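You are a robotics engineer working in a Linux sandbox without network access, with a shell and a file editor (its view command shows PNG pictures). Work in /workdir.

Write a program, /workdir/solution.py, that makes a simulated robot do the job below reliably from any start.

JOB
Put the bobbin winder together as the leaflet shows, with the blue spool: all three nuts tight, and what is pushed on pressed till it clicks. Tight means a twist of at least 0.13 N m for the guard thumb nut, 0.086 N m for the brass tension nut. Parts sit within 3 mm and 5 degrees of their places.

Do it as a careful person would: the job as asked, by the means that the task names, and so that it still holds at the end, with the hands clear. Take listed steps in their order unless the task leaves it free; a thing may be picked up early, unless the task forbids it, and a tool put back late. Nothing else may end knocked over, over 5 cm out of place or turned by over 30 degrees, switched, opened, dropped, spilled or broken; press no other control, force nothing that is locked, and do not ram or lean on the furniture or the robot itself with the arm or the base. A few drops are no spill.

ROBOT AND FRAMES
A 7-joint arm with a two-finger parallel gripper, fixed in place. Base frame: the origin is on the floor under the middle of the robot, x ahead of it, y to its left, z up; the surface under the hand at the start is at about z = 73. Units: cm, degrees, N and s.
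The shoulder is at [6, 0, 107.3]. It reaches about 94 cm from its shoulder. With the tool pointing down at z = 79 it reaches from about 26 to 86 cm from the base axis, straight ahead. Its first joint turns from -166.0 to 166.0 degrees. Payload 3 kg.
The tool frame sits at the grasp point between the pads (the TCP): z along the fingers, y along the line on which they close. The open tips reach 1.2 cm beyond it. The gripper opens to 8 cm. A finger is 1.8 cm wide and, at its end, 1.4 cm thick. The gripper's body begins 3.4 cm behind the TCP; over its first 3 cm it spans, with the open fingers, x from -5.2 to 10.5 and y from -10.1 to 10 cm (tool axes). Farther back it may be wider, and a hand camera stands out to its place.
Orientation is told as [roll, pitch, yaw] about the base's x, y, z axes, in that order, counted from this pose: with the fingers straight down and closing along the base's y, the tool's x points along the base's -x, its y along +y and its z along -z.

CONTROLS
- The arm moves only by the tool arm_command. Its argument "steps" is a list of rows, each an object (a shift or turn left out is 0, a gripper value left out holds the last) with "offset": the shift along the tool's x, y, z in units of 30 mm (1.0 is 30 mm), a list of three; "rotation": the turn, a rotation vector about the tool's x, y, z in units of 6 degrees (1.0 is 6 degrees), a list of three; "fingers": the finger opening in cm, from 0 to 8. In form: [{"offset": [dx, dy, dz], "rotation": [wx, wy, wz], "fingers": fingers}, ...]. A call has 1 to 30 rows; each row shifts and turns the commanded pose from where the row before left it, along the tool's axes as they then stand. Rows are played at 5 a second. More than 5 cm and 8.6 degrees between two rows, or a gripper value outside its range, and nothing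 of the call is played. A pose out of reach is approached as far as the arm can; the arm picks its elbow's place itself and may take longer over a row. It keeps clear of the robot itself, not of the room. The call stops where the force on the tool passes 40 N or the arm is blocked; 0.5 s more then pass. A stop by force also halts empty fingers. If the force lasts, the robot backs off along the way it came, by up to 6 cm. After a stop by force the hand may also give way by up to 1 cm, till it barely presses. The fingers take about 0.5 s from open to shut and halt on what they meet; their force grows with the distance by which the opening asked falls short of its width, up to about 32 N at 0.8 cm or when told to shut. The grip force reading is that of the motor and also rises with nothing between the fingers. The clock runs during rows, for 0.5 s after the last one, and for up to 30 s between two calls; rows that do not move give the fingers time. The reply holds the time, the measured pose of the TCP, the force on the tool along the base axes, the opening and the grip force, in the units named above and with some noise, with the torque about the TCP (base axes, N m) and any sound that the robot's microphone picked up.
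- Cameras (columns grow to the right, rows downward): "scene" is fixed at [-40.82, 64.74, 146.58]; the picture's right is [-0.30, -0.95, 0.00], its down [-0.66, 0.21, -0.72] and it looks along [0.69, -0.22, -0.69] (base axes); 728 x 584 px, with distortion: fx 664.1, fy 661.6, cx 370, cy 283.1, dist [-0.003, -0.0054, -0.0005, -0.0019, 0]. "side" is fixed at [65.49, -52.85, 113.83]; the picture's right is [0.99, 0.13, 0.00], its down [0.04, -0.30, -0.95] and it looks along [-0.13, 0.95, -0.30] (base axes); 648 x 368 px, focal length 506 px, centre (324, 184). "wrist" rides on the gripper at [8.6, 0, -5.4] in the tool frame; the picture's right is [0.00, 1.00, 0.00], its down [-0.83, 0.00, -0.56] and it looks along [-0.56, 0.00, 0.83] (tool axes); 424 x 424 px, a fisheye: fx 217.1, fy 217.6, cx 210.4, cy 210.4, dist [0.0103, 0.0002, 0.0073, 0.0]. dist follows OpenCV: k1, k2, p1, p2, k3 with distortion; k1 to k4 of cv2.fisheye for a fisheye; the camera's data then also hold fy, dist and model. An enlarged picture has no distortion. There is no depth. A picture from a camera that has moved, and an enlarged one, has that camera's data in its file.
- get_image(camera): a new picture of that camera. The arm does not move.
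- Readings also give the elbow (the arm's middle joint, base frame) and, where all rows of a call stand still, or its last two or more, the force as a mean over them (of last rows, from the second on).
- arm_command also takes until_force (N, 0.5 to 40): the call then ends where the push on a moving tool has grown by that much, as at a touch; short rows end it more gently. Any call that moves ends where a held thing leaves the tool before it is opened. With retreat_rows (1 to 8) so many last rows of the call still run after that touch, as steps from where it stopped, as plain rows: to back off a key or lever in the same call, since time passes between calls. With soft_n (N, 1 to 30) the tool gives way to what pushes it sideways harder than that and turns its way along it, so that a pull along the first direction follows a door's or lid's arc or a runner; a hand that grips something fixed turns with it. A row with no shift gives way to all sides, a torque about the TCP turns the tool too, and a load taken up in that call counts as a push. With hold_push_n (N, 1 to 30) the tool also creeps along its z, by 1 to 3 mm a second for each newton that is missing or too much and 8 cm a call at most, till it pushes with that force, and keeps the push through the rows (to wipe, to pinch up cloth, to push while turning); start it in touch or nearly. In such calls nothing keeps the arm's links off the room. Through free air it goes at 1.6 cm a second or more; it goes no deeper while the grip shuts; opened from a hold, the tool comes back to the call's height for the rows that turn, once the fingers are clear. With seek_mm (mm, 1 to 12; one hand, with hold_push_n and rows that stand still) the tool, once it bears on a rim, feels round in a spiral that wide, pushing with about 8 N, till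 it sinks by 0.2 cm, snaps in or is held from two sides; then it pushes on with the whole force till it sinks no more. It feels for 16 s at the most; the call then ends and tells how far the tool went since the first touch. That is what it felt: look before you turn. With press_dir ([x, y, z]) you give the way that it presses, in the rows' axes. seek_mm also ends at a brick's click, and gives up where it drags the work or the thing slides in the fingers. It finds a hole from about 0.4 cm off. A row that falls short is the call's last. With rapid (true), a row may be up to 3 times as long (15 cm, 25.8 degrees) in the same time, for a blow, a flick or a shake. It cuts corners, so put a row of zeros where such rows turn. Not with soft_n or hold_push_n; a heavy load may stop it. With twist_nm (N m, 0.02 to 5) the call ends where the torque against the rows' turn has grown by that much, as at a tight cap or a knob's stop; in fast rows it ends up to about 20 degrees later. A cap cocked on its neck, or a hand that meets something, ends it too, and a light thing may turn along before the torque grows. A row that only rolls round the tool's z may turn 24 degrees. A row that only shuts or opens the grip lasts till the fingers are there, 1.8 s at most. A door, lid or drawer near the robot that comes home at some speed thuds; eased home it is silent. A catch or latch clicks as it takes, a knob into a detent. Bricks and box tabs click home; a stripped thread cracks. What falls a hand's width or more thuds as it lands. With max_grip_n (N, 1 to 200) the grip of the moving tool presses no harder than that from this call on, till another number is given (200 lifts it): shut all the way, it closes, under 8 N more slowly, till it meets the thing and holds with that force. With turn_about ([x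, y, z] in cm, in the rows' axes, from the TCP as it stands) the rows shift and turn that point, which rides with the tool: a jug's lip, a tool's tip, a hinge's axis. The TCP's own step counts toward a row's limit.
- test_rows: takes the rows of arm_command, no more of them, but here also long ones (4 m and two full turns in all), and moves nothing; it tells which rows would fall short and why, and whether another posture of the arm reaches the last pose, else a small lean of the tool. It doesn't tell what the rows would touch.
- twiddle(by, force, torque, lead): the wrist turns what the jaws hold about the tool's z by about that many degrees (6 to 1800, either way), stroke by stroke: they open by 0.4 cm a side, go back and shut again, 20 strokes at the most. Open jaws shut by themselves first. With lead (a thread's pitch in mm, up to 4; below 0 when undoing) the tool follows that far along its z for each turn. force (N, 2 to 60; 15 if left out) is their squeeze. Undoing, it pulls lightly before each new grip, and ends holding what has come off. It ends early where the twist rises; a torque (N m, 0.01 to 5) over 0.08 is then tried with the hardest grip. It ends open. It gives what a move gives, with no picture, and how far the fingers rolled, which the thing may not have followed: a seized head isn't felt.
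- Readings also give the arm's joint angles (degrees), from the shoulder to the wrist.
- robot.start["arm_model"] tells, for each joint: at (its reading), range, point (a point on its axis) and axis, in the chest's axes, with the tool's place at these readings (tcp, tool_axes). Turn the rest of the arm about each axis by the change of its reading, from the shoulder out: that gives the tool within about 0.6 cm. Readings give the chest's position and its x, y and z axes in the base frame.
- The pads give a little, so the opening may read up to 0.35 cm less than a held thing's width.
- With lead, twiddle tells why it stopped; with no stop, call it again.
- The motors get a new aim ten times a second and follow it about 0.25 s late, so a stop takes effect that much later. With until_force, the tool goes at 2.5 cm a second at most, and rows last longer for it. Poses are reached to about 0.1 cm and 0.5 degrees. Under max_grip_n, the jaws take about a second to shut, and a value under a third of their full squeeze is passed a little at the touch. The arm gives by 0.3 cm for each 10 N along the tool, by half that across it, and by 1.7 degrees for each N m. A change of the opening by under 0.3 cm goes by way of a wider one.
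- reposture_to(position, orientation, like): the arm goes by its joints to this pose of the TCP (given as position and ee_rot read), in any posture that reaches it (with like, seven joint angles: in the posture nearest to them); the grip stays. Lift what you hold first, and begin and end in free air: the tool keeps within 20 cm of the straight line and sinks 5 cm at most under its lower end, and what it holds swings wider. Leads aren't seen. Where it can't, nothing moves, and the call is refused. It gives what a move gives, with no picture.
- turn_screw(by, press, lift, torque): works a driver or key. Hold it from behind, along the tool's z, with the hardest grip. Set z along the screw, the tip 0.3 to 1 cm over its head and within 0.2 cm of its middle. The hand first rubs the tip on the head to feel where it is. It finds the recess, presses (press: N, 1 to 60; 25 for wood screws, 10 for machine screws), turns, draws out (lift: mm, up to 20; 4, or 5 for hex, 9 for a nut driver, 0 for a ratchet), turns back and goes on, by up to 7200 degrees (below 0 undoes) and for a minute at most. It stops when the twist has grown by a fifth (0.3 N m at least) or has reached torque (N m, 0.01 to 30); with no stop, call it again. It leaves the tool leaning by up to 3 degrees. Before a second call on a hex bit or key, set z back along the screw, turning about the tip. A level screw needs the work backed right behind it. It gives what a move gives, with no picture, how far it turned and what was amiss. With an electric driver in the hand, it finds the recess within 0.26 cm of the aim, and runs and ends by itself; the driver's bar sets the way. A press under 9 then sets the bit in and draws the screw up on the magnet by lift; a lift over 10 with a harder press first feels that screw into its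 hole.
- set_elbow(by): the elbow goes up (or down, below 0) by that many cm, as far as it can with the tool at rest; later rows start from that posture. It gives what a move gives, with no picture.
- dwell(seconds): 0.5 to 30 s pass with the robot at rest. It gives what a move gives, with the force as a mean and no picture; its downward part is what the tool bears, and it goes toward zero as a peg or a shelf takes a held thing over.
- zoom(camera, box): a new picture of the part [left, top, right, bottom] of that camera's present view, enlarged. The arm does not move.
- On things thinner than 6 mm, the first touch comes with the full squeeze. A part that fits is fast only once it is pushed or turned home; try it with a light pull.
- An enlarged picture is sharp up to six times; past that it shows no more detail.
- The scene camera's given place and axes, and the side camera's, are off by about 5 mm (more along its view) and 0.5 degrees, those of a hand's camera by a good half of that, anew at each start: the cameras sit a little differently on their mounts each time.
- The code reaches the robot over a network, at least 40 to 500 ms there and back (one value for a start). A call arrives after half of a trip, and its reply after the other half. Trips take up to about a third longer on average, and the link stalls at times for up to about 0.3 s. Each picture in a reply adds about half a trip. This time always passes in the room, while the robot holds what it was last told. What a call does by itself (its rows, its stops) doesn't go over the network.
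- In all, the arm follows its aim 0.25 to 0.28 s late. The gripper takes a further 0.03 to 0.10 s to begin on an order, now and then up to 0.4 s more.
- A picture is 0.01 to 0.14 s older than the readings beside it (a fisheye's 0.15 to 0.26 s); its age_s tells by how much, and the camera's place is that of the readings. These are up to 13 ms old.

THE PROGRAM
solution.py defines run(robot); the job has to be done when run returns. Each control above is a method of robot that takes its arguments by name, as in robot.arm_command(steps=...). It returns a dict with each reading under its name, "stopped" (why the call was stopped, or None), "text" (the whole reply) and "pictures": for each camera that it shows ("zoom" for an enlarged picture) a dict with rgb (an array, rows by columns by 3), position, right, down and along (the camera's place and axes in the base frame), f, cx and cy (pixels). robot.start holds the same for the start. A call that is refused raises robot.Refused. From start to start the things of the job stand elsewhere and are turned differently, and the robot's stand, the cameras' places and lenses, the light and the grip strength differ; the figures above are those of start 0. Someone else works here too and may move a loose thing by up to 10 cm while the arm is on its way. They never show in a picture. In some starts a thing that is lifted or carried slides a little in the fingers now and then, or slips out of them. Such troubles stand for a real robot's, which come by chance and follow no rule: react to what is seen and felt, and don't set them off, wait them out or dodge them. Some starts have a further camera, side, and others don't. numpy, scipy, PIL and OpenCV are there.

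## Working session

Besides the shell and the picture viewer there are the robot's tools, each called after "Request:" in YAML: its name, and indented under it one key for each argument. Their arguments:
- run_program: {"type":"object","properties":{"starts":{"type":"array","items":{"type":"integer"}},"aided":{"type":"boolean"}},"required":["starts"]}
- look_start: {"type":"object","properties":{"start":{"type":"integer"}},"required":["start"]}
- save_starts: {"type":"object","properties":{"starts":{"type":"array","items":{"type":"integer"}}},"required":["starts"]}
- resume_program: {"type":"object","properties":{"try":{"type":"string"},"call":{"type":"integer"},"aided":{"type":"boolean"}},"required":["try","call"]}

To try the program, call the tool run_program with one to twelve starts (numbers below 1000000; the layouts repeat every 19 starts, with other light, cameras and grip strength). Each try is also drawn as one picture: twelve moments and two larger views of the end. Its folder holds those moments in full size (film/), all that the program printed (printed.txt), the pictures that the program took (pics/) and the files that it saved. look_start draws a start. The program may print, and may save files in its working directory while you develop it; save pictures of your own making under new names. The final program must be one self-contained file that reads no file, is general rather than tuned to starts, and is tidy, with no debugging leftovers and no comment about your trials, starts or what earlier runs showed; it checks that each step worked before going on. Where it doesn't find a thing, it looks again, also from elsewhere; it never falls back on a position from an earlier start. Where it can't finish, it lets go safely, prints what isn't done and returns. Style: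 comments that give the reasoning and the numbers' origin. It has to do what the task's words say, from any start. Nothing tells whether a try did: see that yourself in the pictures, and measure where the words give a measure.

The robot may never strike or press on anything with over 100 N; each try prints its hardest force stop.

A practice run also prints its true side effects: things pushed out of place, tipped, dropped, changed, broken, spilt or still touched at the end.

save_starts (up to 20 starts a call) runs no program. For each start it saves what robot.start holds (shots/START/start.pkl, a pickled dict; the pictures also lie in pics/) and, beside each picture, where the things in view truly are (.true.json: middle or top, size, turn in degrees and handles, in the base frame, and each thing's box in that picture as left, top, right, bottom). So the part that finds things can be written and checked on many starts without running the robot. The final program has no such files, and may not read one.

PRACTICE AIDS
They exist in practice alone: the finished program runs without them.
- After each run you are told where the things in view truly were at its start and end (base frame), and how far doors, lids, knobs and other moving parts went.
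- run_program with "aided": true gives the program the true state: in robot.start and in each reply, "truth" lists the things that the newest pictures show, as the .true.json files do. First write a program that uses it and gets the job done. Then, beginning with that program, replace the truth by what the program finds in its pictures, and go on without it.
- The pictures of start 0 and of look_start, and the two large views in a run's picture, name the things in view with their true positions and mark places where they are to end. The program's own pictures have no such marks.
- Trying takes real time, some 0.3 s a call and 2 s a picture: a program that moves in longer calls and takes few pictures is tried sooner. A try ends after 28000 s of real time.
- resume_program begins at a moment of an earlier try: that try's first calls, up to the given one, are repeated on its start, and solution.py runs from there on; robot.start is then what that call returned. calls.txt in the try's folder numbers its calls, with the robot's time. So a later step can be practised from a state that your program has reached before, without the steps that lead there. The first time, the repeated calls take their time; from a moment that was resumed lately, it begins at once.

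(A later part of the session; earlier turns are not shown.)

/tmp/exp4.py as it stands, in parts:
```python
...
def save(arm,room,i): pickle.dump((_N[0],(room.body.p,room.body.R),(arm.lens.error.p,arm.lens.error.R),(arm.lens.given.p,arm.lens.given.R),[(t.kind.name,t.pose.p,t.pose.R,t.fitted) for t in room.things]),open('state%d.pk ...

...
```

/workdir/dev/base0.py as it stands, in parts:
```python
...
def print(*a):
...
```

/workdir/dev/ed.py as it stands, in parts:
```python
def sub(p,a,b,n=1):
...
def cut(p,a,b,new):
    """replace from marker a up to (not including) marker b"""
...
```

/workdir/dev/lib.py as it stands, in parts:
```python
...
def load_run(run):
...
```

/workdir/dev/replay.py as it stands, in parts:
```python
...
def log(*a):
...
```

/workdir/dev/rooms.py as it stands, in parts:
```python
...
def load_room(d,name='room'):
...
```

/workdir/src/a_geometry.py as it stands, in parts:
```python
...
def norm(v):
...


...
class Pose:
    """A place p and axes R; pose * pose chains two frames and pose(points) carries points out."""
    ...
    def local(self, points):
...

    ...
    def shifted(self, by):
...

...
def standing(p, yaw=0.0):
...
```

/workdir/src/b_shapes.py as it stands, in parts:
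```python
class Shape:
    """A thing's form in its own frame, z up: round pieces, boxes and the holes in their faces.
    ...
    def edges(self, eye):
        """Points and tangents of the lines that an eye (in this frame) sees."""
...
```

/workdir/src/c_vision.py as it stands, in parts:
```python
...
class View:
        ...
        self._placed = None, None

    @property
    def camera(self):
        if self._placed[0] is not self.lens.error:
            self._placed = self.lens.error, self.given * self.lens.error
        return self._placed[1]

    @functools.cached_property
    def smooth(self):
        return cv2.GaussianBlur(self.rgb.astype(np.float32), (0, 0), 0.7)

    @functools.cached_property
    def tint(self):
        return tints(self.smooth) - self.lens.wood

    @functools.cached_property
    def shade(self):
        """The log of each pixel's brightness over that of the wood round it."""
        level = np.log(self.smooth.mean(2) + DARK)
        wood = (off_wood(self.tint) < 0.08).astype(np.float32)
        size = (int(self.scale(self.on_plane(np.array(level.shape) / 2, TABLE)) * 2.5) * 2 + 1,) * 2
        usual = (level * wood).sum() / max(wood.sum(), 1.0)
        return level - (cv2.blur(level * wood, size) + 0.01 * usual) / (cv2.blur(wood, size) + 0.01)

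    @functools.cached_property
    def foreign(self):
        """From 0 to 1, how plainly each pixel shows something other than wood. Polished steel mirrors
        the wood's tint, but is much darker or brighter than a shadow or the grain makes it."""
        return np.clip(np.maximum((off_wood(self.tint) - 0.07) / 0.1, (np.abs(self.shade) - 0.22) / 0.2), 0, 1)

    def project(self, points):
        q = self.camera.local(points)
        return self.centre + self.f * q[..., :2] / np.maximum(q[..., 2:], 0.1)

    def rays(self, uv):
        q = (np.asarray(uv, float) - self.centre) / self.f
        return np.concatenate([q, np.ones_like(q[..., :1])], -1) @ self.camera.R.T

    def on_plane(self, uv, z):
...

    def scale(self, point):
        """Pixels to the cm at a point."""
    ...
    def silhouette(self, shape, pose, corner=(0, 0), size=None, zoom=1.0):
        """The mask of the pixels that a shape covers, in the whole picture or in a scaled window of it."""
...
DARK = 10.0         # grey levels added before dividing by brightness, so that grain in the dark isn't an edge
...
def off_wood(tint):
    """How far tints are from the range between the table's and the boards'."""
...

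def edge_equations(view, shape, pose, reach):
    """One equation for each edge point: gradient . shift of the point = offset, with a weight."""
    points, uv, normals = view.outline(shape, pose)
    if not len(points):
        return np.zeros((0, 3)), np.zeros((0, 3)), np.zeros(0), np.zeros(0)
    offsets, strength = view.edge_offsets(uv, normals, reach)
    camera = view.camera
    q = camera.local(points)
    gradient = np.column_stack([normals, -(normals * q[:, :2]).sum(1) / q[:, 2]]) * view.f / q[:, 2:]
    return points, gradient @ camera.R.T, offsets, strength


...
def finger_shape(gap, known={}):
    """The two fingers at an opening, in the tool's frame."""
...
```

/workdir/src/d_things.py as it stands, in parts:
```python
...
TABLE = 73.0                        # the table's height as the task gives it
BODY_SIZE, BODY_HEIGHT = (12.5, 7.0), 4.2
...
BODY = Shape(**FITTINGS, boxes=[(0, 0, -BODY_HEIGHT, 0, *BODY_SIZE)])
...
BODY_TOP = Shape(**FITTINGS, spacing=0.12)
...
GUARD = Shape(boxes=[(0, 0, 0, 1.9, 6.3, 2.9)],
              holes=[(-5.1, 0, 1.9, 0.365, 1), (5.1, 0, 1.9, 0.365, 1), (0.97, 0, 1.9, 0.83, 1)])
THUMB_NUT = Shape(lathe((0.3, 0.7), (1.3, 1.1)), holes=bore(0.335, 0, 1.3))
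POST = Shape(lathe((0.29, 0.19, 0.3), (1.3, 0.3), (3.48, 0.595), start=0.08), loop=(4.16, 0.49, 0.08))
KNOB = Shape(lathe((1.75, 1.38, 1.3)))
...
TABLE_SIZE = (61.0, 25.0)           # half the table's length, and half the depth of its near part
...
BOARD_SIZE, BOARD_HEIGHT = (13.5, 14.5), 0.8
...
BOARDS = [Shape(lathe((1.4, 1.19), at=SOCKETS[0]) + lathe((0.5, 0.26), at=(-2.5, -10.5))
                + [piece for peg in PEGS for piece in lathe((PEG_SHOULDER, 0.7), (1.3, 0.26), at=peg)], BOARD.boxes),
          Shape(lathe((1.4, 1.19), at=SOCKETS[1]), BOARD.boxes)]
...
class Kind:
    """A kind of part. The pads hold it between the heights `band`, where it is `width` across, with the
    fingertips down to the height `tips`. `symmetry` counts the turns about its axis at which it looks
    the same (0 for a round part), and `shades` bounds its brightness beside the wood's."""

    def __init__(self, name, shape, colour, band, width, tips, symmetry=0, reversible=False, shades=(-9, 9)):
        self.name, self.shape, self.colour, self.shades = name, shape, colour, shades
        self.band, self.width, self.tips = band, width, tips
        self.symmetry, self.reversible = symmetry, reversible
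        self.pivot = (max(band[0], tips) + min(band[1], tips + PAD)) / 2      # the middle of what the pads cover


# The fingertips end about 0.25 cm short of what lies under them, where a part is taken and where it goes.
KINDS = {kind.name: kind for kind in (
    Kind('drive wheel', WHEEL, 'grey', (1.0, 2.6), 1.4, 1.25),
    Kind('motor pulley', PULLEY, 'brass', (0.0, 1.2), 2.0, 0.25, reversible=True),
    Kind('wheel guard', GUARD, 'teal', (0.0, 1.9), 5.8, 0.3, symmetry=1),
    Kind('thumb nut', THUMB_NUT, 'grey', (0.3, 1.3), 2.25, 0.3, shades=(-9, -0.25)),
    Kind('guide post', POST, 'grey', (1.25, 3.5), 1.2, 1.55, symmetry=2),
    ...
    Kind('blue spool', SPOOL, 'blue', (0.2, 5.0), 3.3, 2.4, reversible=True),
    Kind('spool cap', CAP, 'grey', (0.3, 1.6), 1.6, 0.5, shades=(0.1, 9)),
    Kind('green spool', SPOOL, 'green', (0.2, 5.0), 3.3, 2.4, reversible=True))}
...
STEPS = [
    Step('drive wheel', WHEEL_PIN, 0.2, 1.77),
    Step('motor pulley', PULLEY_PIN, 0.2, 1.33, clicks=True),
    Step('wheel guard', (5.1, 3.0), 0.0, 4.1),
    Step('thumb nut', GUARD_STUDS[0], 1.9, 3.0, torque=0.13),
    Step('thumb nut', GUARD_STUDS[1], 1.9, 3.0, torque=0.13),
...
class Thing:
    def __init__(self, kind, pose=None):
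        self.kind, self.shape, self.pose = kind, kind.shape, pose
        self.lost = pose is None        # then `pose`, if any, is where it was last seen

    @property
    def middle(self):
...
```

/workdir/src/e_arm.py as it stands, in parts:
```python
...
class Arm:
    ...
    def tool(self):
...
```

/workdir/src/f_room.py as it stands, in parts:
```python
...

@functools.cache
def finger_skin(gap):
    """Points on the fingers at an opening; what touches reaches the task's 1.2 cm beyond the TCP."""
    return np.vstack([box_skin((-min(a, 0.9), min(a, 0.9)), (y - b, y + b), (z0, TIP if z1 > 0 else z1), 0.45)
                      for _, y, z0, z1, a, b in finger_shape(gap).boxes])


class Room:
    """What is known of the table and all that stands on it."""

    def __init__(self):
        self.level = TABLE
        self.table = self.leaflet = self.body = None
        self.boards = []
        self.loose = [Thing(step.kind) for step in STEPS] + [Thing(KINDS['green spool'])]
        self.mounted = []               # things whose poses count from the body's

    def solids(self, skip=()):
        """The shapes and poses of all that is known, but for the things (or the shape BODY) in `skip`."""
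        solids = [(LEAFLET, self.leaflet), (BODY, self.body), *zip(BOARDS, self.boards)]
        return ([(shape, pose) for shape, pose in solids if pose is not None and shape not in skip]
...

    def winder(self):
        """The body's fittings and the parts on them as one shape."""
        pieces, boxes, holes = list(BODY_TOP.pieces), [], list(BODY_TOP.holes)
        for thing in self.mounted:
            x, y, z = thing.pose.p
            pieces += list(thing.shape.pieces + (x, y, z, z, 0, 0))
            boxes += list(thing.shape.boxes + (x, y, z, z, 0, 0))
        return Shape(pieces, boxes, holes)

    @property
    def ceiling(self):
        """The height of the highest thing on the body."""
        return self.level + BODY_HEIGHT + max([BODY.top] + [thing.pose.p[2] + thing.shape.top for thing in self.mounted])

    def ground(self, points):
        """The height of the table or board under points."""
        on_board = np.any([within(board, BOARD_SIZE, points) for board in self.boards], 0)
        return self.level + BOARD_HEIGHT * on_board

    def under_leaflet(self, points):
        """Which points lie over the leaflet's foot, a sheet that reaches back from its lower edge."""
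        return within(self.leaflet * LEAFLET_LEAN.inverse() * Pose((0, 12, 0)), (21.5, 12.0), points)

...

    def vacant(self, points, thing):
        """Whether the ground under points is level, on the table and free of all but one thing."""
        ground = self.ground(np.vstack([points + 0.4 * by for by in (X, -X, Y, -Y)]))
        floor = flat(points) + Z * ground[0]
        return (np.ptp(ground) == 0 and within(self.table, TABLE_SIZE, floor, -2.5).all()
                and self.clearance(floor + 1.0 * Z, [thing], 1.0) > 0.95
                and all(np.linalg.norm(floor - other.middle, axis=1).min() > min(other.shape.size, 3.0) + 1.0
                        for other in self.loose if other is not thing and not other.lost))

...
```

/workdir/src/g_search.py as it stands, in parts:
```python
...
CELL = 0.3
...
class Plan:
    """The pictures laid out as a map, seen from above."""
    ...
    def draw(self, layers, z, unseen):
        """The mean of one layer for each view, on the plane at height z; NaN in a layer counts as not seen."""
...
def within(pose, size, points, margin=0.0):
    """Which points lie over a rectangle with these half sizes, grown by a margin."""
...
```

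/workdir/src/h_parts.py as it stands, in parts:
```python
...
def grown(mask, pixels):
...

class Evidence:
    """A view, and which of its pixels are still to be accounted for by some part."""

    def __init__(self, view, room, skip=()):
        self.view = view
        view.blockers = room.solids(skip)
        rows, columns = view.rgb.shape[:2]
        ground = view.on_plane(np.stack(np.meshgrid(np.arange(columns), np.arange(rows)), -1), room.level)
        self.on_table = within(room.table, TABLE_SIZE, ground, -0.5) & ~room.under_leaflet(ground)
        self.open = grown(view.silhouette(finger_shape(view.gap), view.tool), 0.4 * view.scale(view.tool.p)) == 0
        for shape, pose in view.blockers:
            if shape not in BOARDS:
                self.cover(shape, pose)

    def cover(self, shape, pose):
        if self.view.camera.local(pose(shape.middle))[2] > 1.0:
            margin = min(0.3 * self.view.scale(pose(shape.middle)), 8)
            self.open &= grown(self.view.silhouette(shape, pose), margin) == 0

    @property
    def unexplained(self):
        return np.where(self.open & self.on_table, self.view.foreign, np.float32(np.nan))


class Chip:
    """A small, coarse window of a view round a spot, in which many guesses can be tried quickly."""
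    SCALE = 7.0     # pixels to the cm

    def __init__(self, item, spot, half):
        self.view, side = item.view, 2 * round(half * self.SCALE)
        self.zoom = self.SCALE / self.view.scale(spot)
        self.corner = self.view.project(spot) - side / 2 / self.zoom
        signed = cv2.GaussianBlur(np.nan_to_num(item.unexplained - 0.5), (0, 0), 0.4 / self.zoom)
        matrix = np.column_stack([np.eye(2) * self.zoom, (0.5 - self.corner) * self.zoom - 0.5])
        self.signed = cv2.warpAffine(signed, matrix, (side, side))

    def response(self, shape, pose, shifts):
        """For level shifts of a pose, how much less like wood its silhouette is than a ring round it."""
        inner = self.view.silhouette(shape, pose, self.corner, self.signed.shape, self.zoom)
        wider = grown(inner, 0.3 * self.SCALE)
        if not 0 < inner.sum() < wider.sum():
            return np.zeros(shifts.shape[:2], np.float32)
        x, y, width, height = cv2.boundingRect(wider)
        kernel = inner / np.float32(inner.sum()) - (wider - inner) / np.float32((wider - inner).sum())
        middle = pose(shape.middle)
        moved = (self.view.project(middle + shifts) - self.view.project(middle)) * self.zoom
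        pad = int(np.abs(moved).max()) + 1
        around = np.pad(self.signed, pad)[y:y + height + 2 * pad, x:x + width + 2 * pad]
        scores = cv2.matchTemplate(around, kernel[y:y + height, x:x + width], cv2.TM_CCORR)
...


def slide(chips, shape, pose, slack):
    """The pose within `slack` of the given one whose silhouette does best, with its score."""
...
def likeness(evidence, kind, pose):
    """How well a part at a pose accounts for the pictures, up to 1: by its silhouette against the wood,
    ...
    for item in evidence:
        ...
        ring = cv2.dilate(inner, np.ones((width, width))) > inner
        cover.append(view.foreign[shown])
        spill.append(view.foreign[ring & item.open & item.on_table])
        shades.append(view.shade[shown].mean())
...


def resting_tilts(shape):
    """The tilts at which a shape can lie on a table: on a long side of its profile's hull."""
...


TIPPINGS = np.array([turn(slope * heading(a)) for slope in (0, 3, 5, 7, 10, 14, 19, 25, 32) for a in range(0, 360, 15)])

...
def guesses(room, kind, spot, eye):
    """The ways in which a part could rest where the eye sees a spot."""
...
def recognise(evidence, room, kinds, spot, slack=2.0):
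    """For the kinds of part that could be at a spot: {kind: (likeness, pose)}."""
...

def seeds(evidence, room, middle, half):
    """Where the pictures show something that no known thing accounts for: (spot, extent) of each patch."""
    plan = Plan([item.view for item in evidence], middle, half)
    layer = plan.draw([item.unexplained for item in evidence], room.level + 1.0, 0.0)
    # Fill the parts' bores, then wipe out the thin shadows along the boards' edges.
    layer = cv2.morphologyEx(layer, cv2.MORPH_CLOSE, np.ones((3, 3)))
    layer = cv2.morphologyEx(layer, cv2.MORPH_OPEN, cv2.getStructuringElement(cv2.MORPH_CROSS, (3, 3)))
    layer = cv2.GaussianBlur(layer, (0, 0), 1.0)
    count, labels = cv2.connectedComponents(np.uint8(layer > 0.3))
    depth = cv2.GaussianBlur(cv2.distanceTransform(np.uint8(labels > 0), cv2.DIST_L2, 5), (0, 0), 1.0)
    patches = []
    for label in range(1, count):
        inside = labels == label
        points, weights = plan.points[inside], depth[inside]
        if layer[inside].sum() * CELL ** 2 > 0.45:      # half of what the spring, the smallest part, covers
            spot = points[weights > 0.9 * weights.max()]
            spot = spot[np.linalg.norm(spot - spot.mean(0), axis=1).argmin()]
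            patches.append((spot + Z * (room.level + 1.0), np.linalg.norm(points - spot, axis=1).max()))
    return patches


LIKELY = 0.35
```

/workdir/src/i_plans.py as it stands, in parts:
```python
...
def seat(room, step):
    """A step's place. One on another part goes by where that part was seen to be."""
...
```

```bash
cd /workdir && cat src/g_search.py dev/ed.py dev/data.py dev/plantest.py; grep -n -B8 -A3 seek_mm runs/019_start12/log.txt runs/019_start7/log.txt runs/019_start5/log.txt | egrep 'MISS|SLIDE|PUSH|seek_mm|GUIDE|HOLD' | cut -c1-60,150-330
```

```text
# ----------------------------------------------------------------------------------------------
# Finding the table, the boards, the leaflet and the body.
# ----------------------------------------------------------------------------------------------

CELL = 0.3


def table_tint(views):
    """Wood is warmer than the floor, the leaflet and the body, and the table is the paler two thirds of it."""
    tint = np.vstack([tints(view.smooth[::6, ::6]).reshape(-1, 2) for view in views])
    split = tint[:, 0].mean()
    for _ in range(10):
        split = (np.median(tint[tint[:, 0] > split, 0]) + np.median(tint[tint[:, 0] <= split, 0])) / 2
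    wood = tint[tint[:, 0] > split]
    return np.median(wood[wood[:, 0] < np.percentile(wood[:, 0], 67)], axis=0)


class Plan:
    """The pictures laid out as a map, seen from above."""

    def __init__(self, views, middle, half):
        ticks = np.arange(-half, half + CELL / 2, CELL)
        self.views = views
        self.points = np.stack([*np.meshgrid(middle[0] + ticks, middle[1] + ticks), np.zeros((len(ticks),) * 2)], -1)

    def draw(self, layers, z, unseen):
        """The mean of one layer for each view, on the plane at height z; NaN in a layer counts as not seen."""
        total, count = np.zeros((2, *self.points.shape[:2]), np.float32)
        for view, layer in zip(self.views, layers):
            uv = view.project(self.points + Z * z).astype(np.float32)
            values = cv2.remap(layer, uv, None, cv2.INTER_LINEAR)
            seen = view.inside(uv) & ~np.isnan(values)
            total[seen] += values[seen]
            count += seen
        return np.where(count > 0, total / np.maximum(count, 1), np.float32(unseen))

    def rectangle(self, image, size, yaws, allowed=True, open_back=False):
        """The place of the rectangle with these half sizes that stands out best from its surroundings.
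        Its weakest side counts as much as all of them, so a long edge or a corner won't do."""
        count = len(image)
        a, b = (round(half / CELL) for half in size)
        strip = round(0.9 / CELL)
        best = -np.inf, None
        for yaw in yaws:
            matrix = cv2.getRotationMatrix2D(((count - 1) / 2,) * 2, float(yaw), 1)
            turned = cv2.warpAffine(image, matrix, (count, count), borderValue=0.5)
            sides = []
            for axis, half, box in ((1, a, (2 * strip + 1, 2 * b + 1)), (0, b, (2 * a + 1, 2 * strip + 1))):
                mean = cv2.blur(turned, box)
                sides += [np.roll(mean, -side * (half - strip), axis) - np.roll(mean, -side * (half + strip), axis)
                          for side in (-1, 1)]
            sides = sides[:3] if open_back else sides
            score = (sum(sides) / len(sides) + np.minimum.reduce(sides)) / 2
            score = cv2.warpAffine(score, matrix, (count, count), flags=cv2.WARP_INVERSE_MAP) * allowed
            cell = np.unravel_index(score.argmax(), score.shape)
            best = max(best, (score[cell], standing(self.points[cell], yaw)), key=lambda found: found[0])
        return best[1]


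def within(pose, size, points, margin=0.0):
    """Which points lie over a rectangle with these half sizes, grown by a margin."""
    return (np.abs(pose.local(points)[..., :2]) < np.add(size, margin)).all(-1)


def coolness(view):
    """1 for the floor, the leaflet and the body, whose warmth is 0.2 or more under the table's; 0 for wood."""
    return np.clip(view.tint[..., 0] / -0.2, 0, 1)


def find_furniture(room, views, facing):
    """Places the table, the boards and the leaflet; says whether the pictures bear them all out."""
    plan = Plan(views, flat(SHOULDER) + 55 * heading(facing), 80)
    cool = plan.draw(map(coolness, views), room.level, 0.5)
    room.table = plan.rectangle(1 - cool, TABLE_SIZE, facing - 90 + np.arange(-45, 45), open_back=True)
    on_table = within(room.table, TABLE_SIZE, plan.points, 10.0)

    foot = plan.rectangle(cool, (21.0, 1.2), room.table.yaw + np.arange(-45, 45, 1.5), on_table, open_back=True)
    room.leaflet = Pose(foot((0, -1.2, room.level)), foot.R) * LEAFLET_LEAN

    top = room.level + BOARD_HEIGHT
    warm = plan.draw([np.clip(view.tint[..., 0] / 0.12, 0, 1) for view in views], top, 0.5)
    side = room.table.local(plan.points)[..., 0]
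    room.boards = [plan.rectangle(warm, BOARD_SIZE, room.table.yaw + np.arange(-30, 30, 1.5), on_table & half)
                   .shifted(Z * top) for half in (side < 0, side > 0)]
    return fit_furniture(room, views, 0.7)


def fit_furniture(room, views, reach):
    room.leaflet = fit(views, LEAFLET, room.leaflet.shifted(Z * (room.level - room.leaflet.p[2])), RESTING, reach)
    room.boards = [fit(views, BOARD, board.shifted(Z * (room.level + BOARD_HEIGHT - board.p[2])), RESTING, reach)
                   for board in room.boards]
    return min(agreement(views, shape, pose)[0]
               for shape, pose in [(LEAFLET, room.leaflet), *((BOARD, board) for board in room.boards)]) > 0.3


def find_body(room, views, middle, half):
    """The body's pose near `middle`, or None. Its fittings tell which end is which."""
    plan = Plan(views, middle, half)
    top = room.level + BODY_HEIGHT
    allowed = within(room.table, TABLE_SIZE, plan.points) & ~room.under_leaflet(plan.points)
    case = plan.rectangle(plan.draw(map(coolness, views), top, 0.5), BODY_SIZE, np.arange(0, 180, 2), allowed)
    ends = [fit(views, BODY, case.shifted(Z * top).turned(Z * way), RESTING, 0.6) for way in (0, 180)]
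    winder = room.winder()
    ends = [fit(views, winder, end, RESTING, 0.3) for end in ends]
    marks = [agreement(views, winder, end)[0] for end in ends]
    return ends[int(np.argmax(marks))] if max(marks) > 0.35 else None


def sub(p,a,b,n=1):
    p='/workdir/'+p;s=open(p).read();assert s.count(a)>=1,(p,a);open(p,'w').write(s.replace(a,b) if n==0 else s.replace(a,b,n))
def cut(p,a,b,new):
    """replace from marker a up to (not including) marker b"""
    p='/workdir/'+p;s=open(p).read();i=s.index(a);j=s.index(b,i+1) if b else len(s);open(p,'w').write(s[:i]+new+s[j:])
import json,glob,pickle,os
exec(open('/workdir/dev/lib.py').read())
def survey_dir(s): return f'{13 if s<10 else 14:03d}_start{s}'
def truth(s):
    out={}
    for f in sorted(glob.glob(f'/workdir/shots/{s}/pics/*.true.json')):
        d=json.load(open(f))
        for t in (d if isinstance(d,list) else d.get('things',d)):
            key=(t['name'],tuple(np.round(t.get('middle',t.get('top',[0,0,0])),0)))
            out[key]=t
    return list(out.values())
def ortho(views,z,x0,x1,y0,y1,k=8):
    xs,ys=np.meshgrid(np.arange(x0,x1,1/k),np.arange(y1,y0,-1/k))
    P=np.stack([xs,ys,np.full_like(xs,z)],-1)
    best=np.zeros(xs.shape);img=np.zeros(xs.shape+(3,),np.uint8)
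    for v in views:
        uv=v.project(P).astype(np.float32);q=v.camera.local(P)
        w=v.inside(uv)*(q[...,2]>1)/(1+np.linalg.norm(uv-np.array(v.rgb.shape[1::-1])/2,axis=-1)/100)
        im=cv2.remap(v.rgb,uv,None,cv2.INTER_LINEAR)
        m=w>best;img[m]=im[m];best[m]=w[m]
    return img
NAMES={'drive wheel':'drive wheel','motor pulley':'motor pulley','wheel guard':'wheel guard','guard thumb nut':'thumb nut','thread guide post':'guide post','speed knob':'speed knob','empty bobbin':'bobbin','tension disc':'tension disc','tension spring':'spring','brass tension nut':'brass nut','spool pin':'spool pin','felt pad':'felt pad','tall blue spool':'blue spool','spool cap':'spool cap','bobbin winder body':'body'}
def truth(s):
    out={}
    for f in sorted(glob.glob(f'/workdir/shots/{s%19}/pics/*.true.json')):
        for t in json.load(open(f))['things']: out[(t['name'],tuple(t['centre']))]=dict(t,kind=NAMES.get(t['name'],t['name']))
    return list(out.values())
exec(open('/workdir/dev/rooms.py').read())
import time
for s in map(int,sys.argv[1:]):
    room=load_room('rooms',str(s));out=[];t0=time.time()
    for step in STEPS:
        th=next((t for t in room.loose if t.kind is step.kind and not t.lost),None);txt=''
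        for n in range(4):
            if th is None: break
            plan=best_move(room,th,step,n>0,lambda m:True)
            if plan is None: txt+=' NOPLAN r%.0f tilt%.0f'%(radius(th.middle),th.pose.tilt);break
            th.pose,g,tool,place,there,rough=plan;_,_,op=take(room,th,g)
            if abs(g.lean)>15 and not(th.shape is FELT and abs(g.lean)==35) or place or not(easy_twist(tool) and easy_twist(there)) or g.shift or g.skew or op<th.kind.width+1.2:
                txt+=' [r%.0f t%.0f L%d%s%s%s%s]'%(radius(th.middle),th.pose.tilt,g.lean,' sh%.1f'%g.shift if g.shift else '',(' sk%d'%g.skew if g.skew else '')+(' short' if g.short else ''),' narrow' if op<th.kind.width+1.2 else '',(' ->rest t%.0f'%place.pose.tilt if place else '')+('' if easy_twist(tool) and easy_twist(there) else ' TW %d %d'%(posture(tool)[1],posture(there)[1])))
            if place is None: break
            th.pose=there*tool.inverse()*th.pose if rough else standing(place.pose.p*(1,1,0)+Z*(place.pose.p[2] if place.pose.tilt<1 else room.ground(place.pose.p)),(there*gripped(th,g,tool)).yaw)
        if txt: out.append(step.kind.name+txt)
        if th: room.loose.remove(th)
        m=Thing(step.kind,step.seat);room.mounted.append(m)
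    print(s,'%.0fs'%(time.time()-t0),'seats r<=%.0f'%max(radius(room.body(st.seat.p)) for st in STEPS),'; '.join(out),flush=True)
runs/019_start12/log.txt-354-MISS [-0.06 -0.14  0.05]
runs/019_start12/log.txt-356-SLIDE 1.09
runs/019_start12/log.txt-358-PUSH 4.0 0.89
runs/019_start12/log.txt:359:   #273 t=564 mv {'steps': 2, '1.1] [-0.2, 0.3, 112.6] F [0.6, -0.4, -0.3] gap 1.97 20.9 ['mean force: [0.68, 0.42, 3.8]', 'the tool went since the first touch: [0.02, -0.06, -0.01]', 'stopped in row 2: it sank a
runs/019_start12/log.txt-360-PUSH 4.0 0.58
runs/019_start12/log.txt-362-PUSH 4.0 0.57
runs/019_start7/log.txt-303-MISS [-0.17  0.06  0.05]
runs/019_start7/log.txt-305-SLIDE 1.14
runs/019_start7/log.txt-307-PUSH 4.0 1.11
runs/019_start7/log.txt:308:   #228 t=461 mv {'steps': 2, 'h22] [0.1, -0.7, 98.1] F [0.4, 0.0, -0.3] gap 1.99 23.7 ['mean force: [-0.12, 0.6, 3.52]', 'the tool went since the first touch: [0.1, -0.12, -0.48]', 'stopped in row 2: it sank and 
runs/019_start7/log.txt-309-PUSH 4.0 0.62
runs/019_start7/log.txt-311-PUSH 4.0 0.62
runs/019_start7/log.txt-733-MISS [ 0.13 -0.03 -0.01]
runs/019_start7/log.txt-735-SLIDE 3.16
runs/019_start7/log.txt-737-PUSH 4.0 3.14
runs/019_start7/log.txt:738:   #555 t=1038 mv {'steps': 2, ' 79.02] [-1.4, -0.2, 76.4] F [0.3, -0.8, 0.4] gap 2.33 23.4 ['mean force: [-0.7, -0.07, 1.27]', 'the tool went since the first touch: [-0.13, 0.07, -3.18]', 'stopped in row 2: it sa
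runs/019_start7/log.txt-739-PUSH 4.0 -0.01
runs/019_start5/log.txt-1132-MISS [-0.04  0.01 -0.02]
runs/019_start5/log.txt-1134-SLIDE 3.75
runs/019_start5/log.txt-1136-PUSH 4.0 3.74
runs/019_start5/log.txt:1137:   #851 t=1480 mv {'steps': 2, 3, 83.09] [1.7, -0.5, 80.4] F [0.4, 0.1, -0.4] gap 3.82 29.7 ['mean force: [0.0, 0.31, 2.9]', 'the tool went since the first touch: [-0.01, -0.13, -4.37]', 'stopped in row 2: it san
runs/019_start5/log.txt-1138-PUSH 4.0 -0.66
```

```bash
cd /workdir && cp -r src dev/old/src_019 && cat > /tmp/e.py <<'E'
exec(open('/workdir/dev/ed.py').read())
# ---- things
sub('src/d_things.py',"loop=(4.16, 0.49, 0.08)","loop=(4.17, 0.5, 0.1)")
sub('src/d_things.py','''    the same (0 for a round part), and `shades` bounds its brightness beside the wood's."""

    def __init__(self, name, shape, colour, band, width, tips, symmetry=0, reversible=False, shades=(-9, 9)):
''','''    the same (0 for a round part), and `shades` bounds its brightness beside the wood's. A part whose
    band gets out of reach when it falls over has a `rim` (band, width, tips) as well."""

    def __init__(self, name, shape, colour, band, width, tips, symmetry=0, reversible=False, shades=(-9, 9), rim=None):
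''')
sub('src/d_things.py',"""# the middle of what the pads cover
""","""# the middle of what the pads cover
        self.ways = [self, Kind(name, shape, colour, *rim)] if rim else [self]
""")
sub('src/d_things.py',"(1.0, 2.6), 1.4, 1.25)","(1.0, 2.6), 1.4, 1.25, rim=((0.0, 1.0), 4.9, -0.3))")
sub('src/d_things.py',"shades=(0.1, 9))","shades=(0.1, 9), rim=((0.0, 0.3), 3.2, -0.6))")
sub('src/d_things.py',"""        self.lost = pose is None        # then `pose`, if any, is where it was last seen
""","""        self.lost = pose is None        # then `pose`, if any, is where it was last seen
        self.width = kind.width         # between the pads, as it was last taken
""")

# ---- room
cut('src/f_room.py',"    def winder(self):","    @property\n    def ceiling",'''    def winder(self):
        """The body's fittings and the parts on them as one shape."""
        return assembly(tuple(self.mounted), 0.0)

    def decks(self):
        """The winder's level faces, the body's and the guard's: (pose of its middle, half sizes, what stands on it)."""
        faces = [(Pose(), BODY_SIZE)] + [(thing.pose * Pose(Z * GUARD.top), GUARD.boxes[0, 4:])
                                         for thing in self.mounted if thing.shape is GUARD]
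        return [(self.body * face, size, assembly(tuple(self.mounted), face.p[2])) for face, size in faces]

''')
sub('src/f_room.py','''class Room:
''','''@functools.cache
def assembly(mounted, above):
    """One shape, in the body's frame, for what its fittings and some mounted things have above a height."""
    pieces, boxes = [BODY_TOP.pieces], [BODY_TOP.boxes]
    for thing in mounted:
        x, y, z = thing.pose.p
        pieces.append(thing.shape.pieces + (x, y, z, z, 0, 0))
        boxes.append(thing.shape.boxes + (x, y, z, z, 0, 0))
    solids = [[(x, y, max(z0, above), z1, a, b) for x, y, z0, z1, a, b in np.vstack(rows) if z1 > above + 0.05]
              for rows in (pieces, boxes)]
    return Shape(*solids, BODY_TOP.holes)


class Room:
''')
cut('src/f_room.py',"    def ground(self, points):","    def under_leaflet",'''    def ground(self, points):
        """The height of the table, the board or the winder under points."""
        height = self.level + BOARD_HEIGHT * np.any([within(board, BOARD_SIZE, points) for board in self.boards], 0)
        for deck, size, _ in self.decks():
            height = np.where(within(deck, size, points, -0.3), deck.p[2], height)     # its edges are rounded
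        return height

''')
sub('src/f_room.py','''    def vacant(self''','''    def pins(self, kind):
        """The poses of a kind of part that has fallen onto its pin, or was left on it."""
        steps = STEPS[len(self.mounted):][:1]
        return [self.body * step.seat.shifted(Z * z) for step in steps if step.kind is kind for z in (0.0, 0.6)]

    def vacant(self''')
sub('src/f_room.py',"return (np.ptp(ground) == 0 and within","return (np.ptp(ground) == 0 and ground[0] < self.level + 1.0 and within")

# ---- vision
cut('src/c_vision.py',"    @functools.cached_property\n    def shade","    def project",'''    @functools.cached_property
    def shade(self):
        return self.shade_over(off_wood(self.tint) < 0.08)

    def shade_over(self, ground):
        """The log of each pixel's brightness over that of the ground within 2.5 cm, given the ground's pixels."""
        level, ground = np.log(self.smooth.mean(2) + DARK), np.float32(ground)
        size = (int(self.scale(self.on_plane(np.array(level.shape) / 2, TABLE)) * 2.5) * 2 + 1,) * 2
        usual = (level * ground).sum() / max(ground.sum(), 1.0)
        return level - (cv2.blur(level * ground, size) + 0.01 * usual) / (cv2.blur(ground, size) + 0.01)

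    @functools.cached_property
    def foreign(self):
        """From 0 to 1, how plainly each pixel shows something other than wood."""
        return strangeness(off_wood(self.tint), self.shade)

    def foreign_to(self, face):
        """The same for a face of one colour, given the pixels that show it or something on it."""
        off = np.linalg.norm(self.tint - np.median(self.tint[face], axis=0), axis=-1)
        level = self.smooth.mean(2) + DARK
        plain = face & (off < 0.08) & (np.abs(np.log(level / np.median(level[face]))) < 0.5)
        return strangeness(off, self.shade_over(plain))

''')
sub('src/c_vision.py','''def edge_equations(''','''def strangeness(off_tint, shade):
    """Polished steel mirrors the ground's tint, but is much darker or brighter than a shadow or the grain makes it."""
    return np.clip(np.maximum((off_tint - 0.07) / 0.1, (np.abs(shade) - 0.22) / 0.2), 0, 1)


def edge_equations(''')

# ---- parts
cut('src/h_parts.py',"class Evidence:","class Chip",'''class Evidence:
    """A view, and which of its pixels are still to be accounted for by some part. `floor` tells what
    lies behind each pixel: 0 for wood, 1 and 2 for the winder's decks, -1 for anything else."""

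    def __init__(self, view, room, skip=()):
        self.view, self.foreign = view, view.foreign.copy()
        view.blockers = room.solids(skip)
        rows, columns = view.rgb.shape[:2]
        pixels = np.stack(np.meshgrid(np.arange(columns), np.arange(rows)), -1)
        ground = view.on_plane(pixels, room.level)
        self.floor = np.int8(within(room.table, TABLE_SIZE, ground, -0.5) & ~room.under_leaflet(ground)) - 1
        self.open = ~self.mask(BODY, room.body)
        for number, (deck, size, fittings) in enumerate(room.decks(), 1):
            face = within(deck, size, view.on_plane(pixels, deck.p[2]), -0.4)
            taken = self.mask(fittings, room.body)
            self.open &= ~(taken & (self.floor < 1) if number > 1 else taken)
            face &= ~taken
            if face.sum() > 200:
                self.open[face], self.floor[face], self.foreign[face] = True, number, view.foreign_to(face)[face]
        self.open &= grown(view.silhouette(finger_shape(view.gap), view.tool), 0.4 * view.scale(view.tool.p)) == 0
        for shape, pose in room.solids([*skip, BODY, *BOARDS, *room.mounted]):
            self.cover(shape, pose)

    def mask(self, shape, pose):
        if self.view.camera.local(pose(shape.middle))[2] < 1.0:
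            return np.zeros(self.floor.shape, bool)
        return grown(self.view.silhouette(shape, pose), min(0.3 * self.view.scale(pose(shape.middle)), 8)) > 0

    def cover(self, shape, pose):
        self.open &= ~self.mask(shape, pose)

    def unexplained(self, floors=(0, 1, 2)):
        return np.where(self.open & np.isin(self.floor, floors), self.foreign, np.float32(np.nan))


''')
sub('src/h_parts.py',"            self.open &= ~(taken & (self.floor < 1) if number > 1 else taken)\n","            self.open &= ~taken\n")
sub('src/h_parts.py',"np.nan_to_num(item.unexplained - 0.5)","np.nan_to_num(item.unexplained() - 0.5)")
sub('src/h_parts.py',"cover.append(view.foreign[shown])","cover.append(item.foreign[shown])")
sub('src/h_parts.py',"spill.append(view.foreign[ring & item.open & item.on_table])","spill.append(item.foreign[ring & item.open & (item.floor >= 0)])")
cut('src/h_parts.py',"def resting_tilts","TIPPINGS",'''@functools.cache
def toppling(shape):
    """For each whole degree of tilt, the tilt at which a round part comes to rest when it is let go there."""
    z0, z1, r0, r1 = shape.pieces[:, 2:].T
    z = np.concatenate([z0, z1]) - np.average((z0 + z1) / 2, weights=(z1 - z0) * (r0 + r1) ** 2)
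    angles = np.radians(np.arange(181))[:, None]
    heights = (np.concatenate([r0, r1]) * np.sin(angles) - z * np.cos(angles)).max(1)      # of its centre of mass
    lower = np.array([min(range(max(tilt - 4, 0), min(tilt + 5, 181)), key=heights.__getitem__) for tilt in range(181)])
    for _ in range(8):
        lower = lower[lower]
    return lower


def resting_tilts(shape):
    if len(shape.boxes):
        return [0, 180]
    return sorted({0} | {tilt for tilt, count in collections.Counter(toppling(shape).tolist()).items() if count > 12})


''')
cut('src/h_parts.py',"def seeds","LIKELY",'''def seeds(evidence, room, middle, half):
    """Where the pictures show something that no known thing accounts for: (spot, extent) of each patch."""
    views, patches = [item.view for item in evidence], []
    floors = [(Plan(views, middle, half), room.level + 1.0)]
    floors += [(Plan(views, deck.p, 16.0), deck.p[2] + 0.5) for deck, _, _ in room.decks()]
    for floor, (plan, z) in enumerate(floors):
        layer = plan.draw([item.unexplained([floor]) for item in evidence], z, 0.0)
        # Fill the parts' bores, then wipe out the thin shadows along the boards' edges.
        layer = cv2.morphologyEx(layer, cv2.MORPH_CLOSE, np.ones((3, 3)))
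        layer = cv2.morphologyEx(layer, cv2.MORPH_OPEN, cv2.getStructuringElement(cv2.MORPH_CROSS, (3, 3)))
        layer = cv2.GaussianBlur(layer, (0, 0), 1.0)
        count, labels = cv2.connectedComponents(np.uint8(layer > 0.3))
        depth = cv2.GaussianBlur(cv2.distanceTransform(np.uint8(labels > 0), cv2.DIST_L2, 5), (0, 0), 1.0)
        for label in range(1, count):
            inside = labels == label
            points, weights = plan.points[inside], depth[inside]
            if layer[inside].sum() * CELL ** 2 > 0.45:      # half of what the spring, the smallest part, covers
                spot = points[weights > 0.9 * weights.max()]
                spot = spot[np.linalg.norm(spot - spot.mean(0), axis=1).argmin()]
                patches.append((spot + Z * z, np.linalg.norm(points - spot, axis=1).max()))
    return patches


''')
E
python3 /tmp/e.py && cat > /tmp/t.py <<'E'
exec(open('/workdir/dev/rooms.py').read())
for k in KINDS.values():
    if len(k.shape.boxes): continue
    t=toppling(k.shape);print(k.name,resting_tilts(k.shape),{int(r):(int(np.flatnonzero(t==r)[0]),int(np.flatnonzero(t==r)[-1])) for r in np.unique(t)})
E
python3 /tmp/t.py; python3 dev/replay.py 019_start5 v | grep -i -e spool -e 019
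```

```text
drive wheel [0, 90, 129] {0: (0, 74), 90: (75, 97), 129: (98, 179), 180: (180, 180)}
motor pulley [0, 90, 180] {0: (0, 59), 90: (60, 120), 180: (121, 180)}
thumb nut [0, 90, 180] {0: (0, 68), 90: (69, 117), 180: (118, 180)}
guide post [0, 90, 180] {0: (0, 5), 90: (6, 155), 180: (156, 180)}
speed knob [0, 93, 180] {0: (0, 57), 93: (58, 123), 180: (124, 180)}
bobbin [0, 90, 180] {0: (0, 66), 90: (67, 113), 180: (114, 180)}
tension disc [0, 180] {0: (0, 86), 90: (87, 93), 180: (94, 180)}
spring [0, 90, 180] {0: (0, 48), 90: (49, 131), 180: (132, 180)}
brass nut [0, 90, 180] {0: (0, 70), 90: (71, 113), 180: (114, 180)}
spool pin [0, 95] {0: (0, 1), 95: (2, 180)}
felt pad [0, 180] {0: (0, 84), 90: (85, 95), 180: (96, 180)}
blue spool [0, 90, 180] {0: (0, 33), 90: (34, 146), 180: (147, 180)}
spool cap [0, 122, 180] {0: (0, 70), 122: (71, 142), 180: (143, 180)}
green spool [0, 90, 180] {0: (0, 33), 90: (34, 146), 180: (147, 180)}
SEED [39.481 34.539 74.104] 2.0 [('bobbin', 0.72, 1), ('tension disc', 0.52, 2), ('spool cap', 0.46, 0)]
SEED [62.881 -4.461 74.104] 2.4 [('guide post', 0.62, 89), ('spring', 0.34, 0), ('spool pin', 0.32, 94)]
SEED [58.981 47.739 74.104] 2.3 [('spool cap', 0.82, 18), ('drive wheel', 0.27, 2), ('speed knob', 0.19, 21)]
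SEED [50.881 54.339 74.104] 1.7 [('spool pin', 0.6, 1), ('guide post', 0.4, 0), ('bobbin', 0.26, 1)]
SEED [41.581 60.039 74.104] 1.6 [('tension disc', 0.78, 0), ('bobbin', 0.33, 0), ('spool cap', 0.15, 0)]
SEED [59.881 62.739 74.104] 2.0 [('brass nut', 0.79, 0), ('motor pulley', 0.37, 0), ('green spool', 0.07, 88)]
SEED [68.281 57.339 74.104] 4.9 [('blue spool', 0.27, 0), ('guide post', 0.26, 89), ('tension disc', 0.18, 0)]
SEED [63.181 69.339 74.104] 4.5 [('green spool', 0.78, 0), ('blue spool', 0.08, 0)]
019_start5 90s LOST blue spool
```

```bash
cd /workdir && cat > /tmp/t.py <<'E'
exec(open('/workdir/dev/rooms.py').read())
from PIL import Image
vs,lens=load_run('019_start5');room=load_room('019_start5','room0')
spot=np.array([68.281,57.339,74.104])
close=min([v for v in vs if v.tag=='seed' and v.n<120],key=lambda v:norm(v.d['point']-spot))
ev=[Evidence(v,room) for v in [close]+vs[:18] if v.inside(v.project(spot))]
k=KINDS['blue spool'];true=standing((65.87,55.56,73.9))
print(len(ev),likeness(ev,k,true))
chips=[Chip(e,spot,10.) for e in ev];eye=np.mean([e.view.camera.p for e in ev],0)
for g in guesses(room,k,spot,eye):
    if g.tilt<45:
        s,p=slide(chips,k.shape,g,2.);print(g.p,round(g.tilt),'->',p.p,round(s,2))
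r=recognise(ev,room,[k],spot);print({k.name:(m,p.p) for k,(m,p) in r.items()})
ims=[draw(e.view,[(k.shape,true),(k.shape,r[k][1])],k=2,crop=(spot,8,300)) for e in ev[:4]]
Image.fromarray(np.hstack(ims)).save('/tmp/a.png')
E
python3 /tmp/t.py
```

```text
3 0.6764837503433228
[68.281 57.339 73.104] 0 -> [66.481 56.139 73.104] 0.32
[67.405 56.351 73.104] 0 -> [66.405 55.951 73.104] 0.36
{'blue spool': (np.float64(0.2667736502087109), array([66.192, 55.92 , 73.125]))}
```

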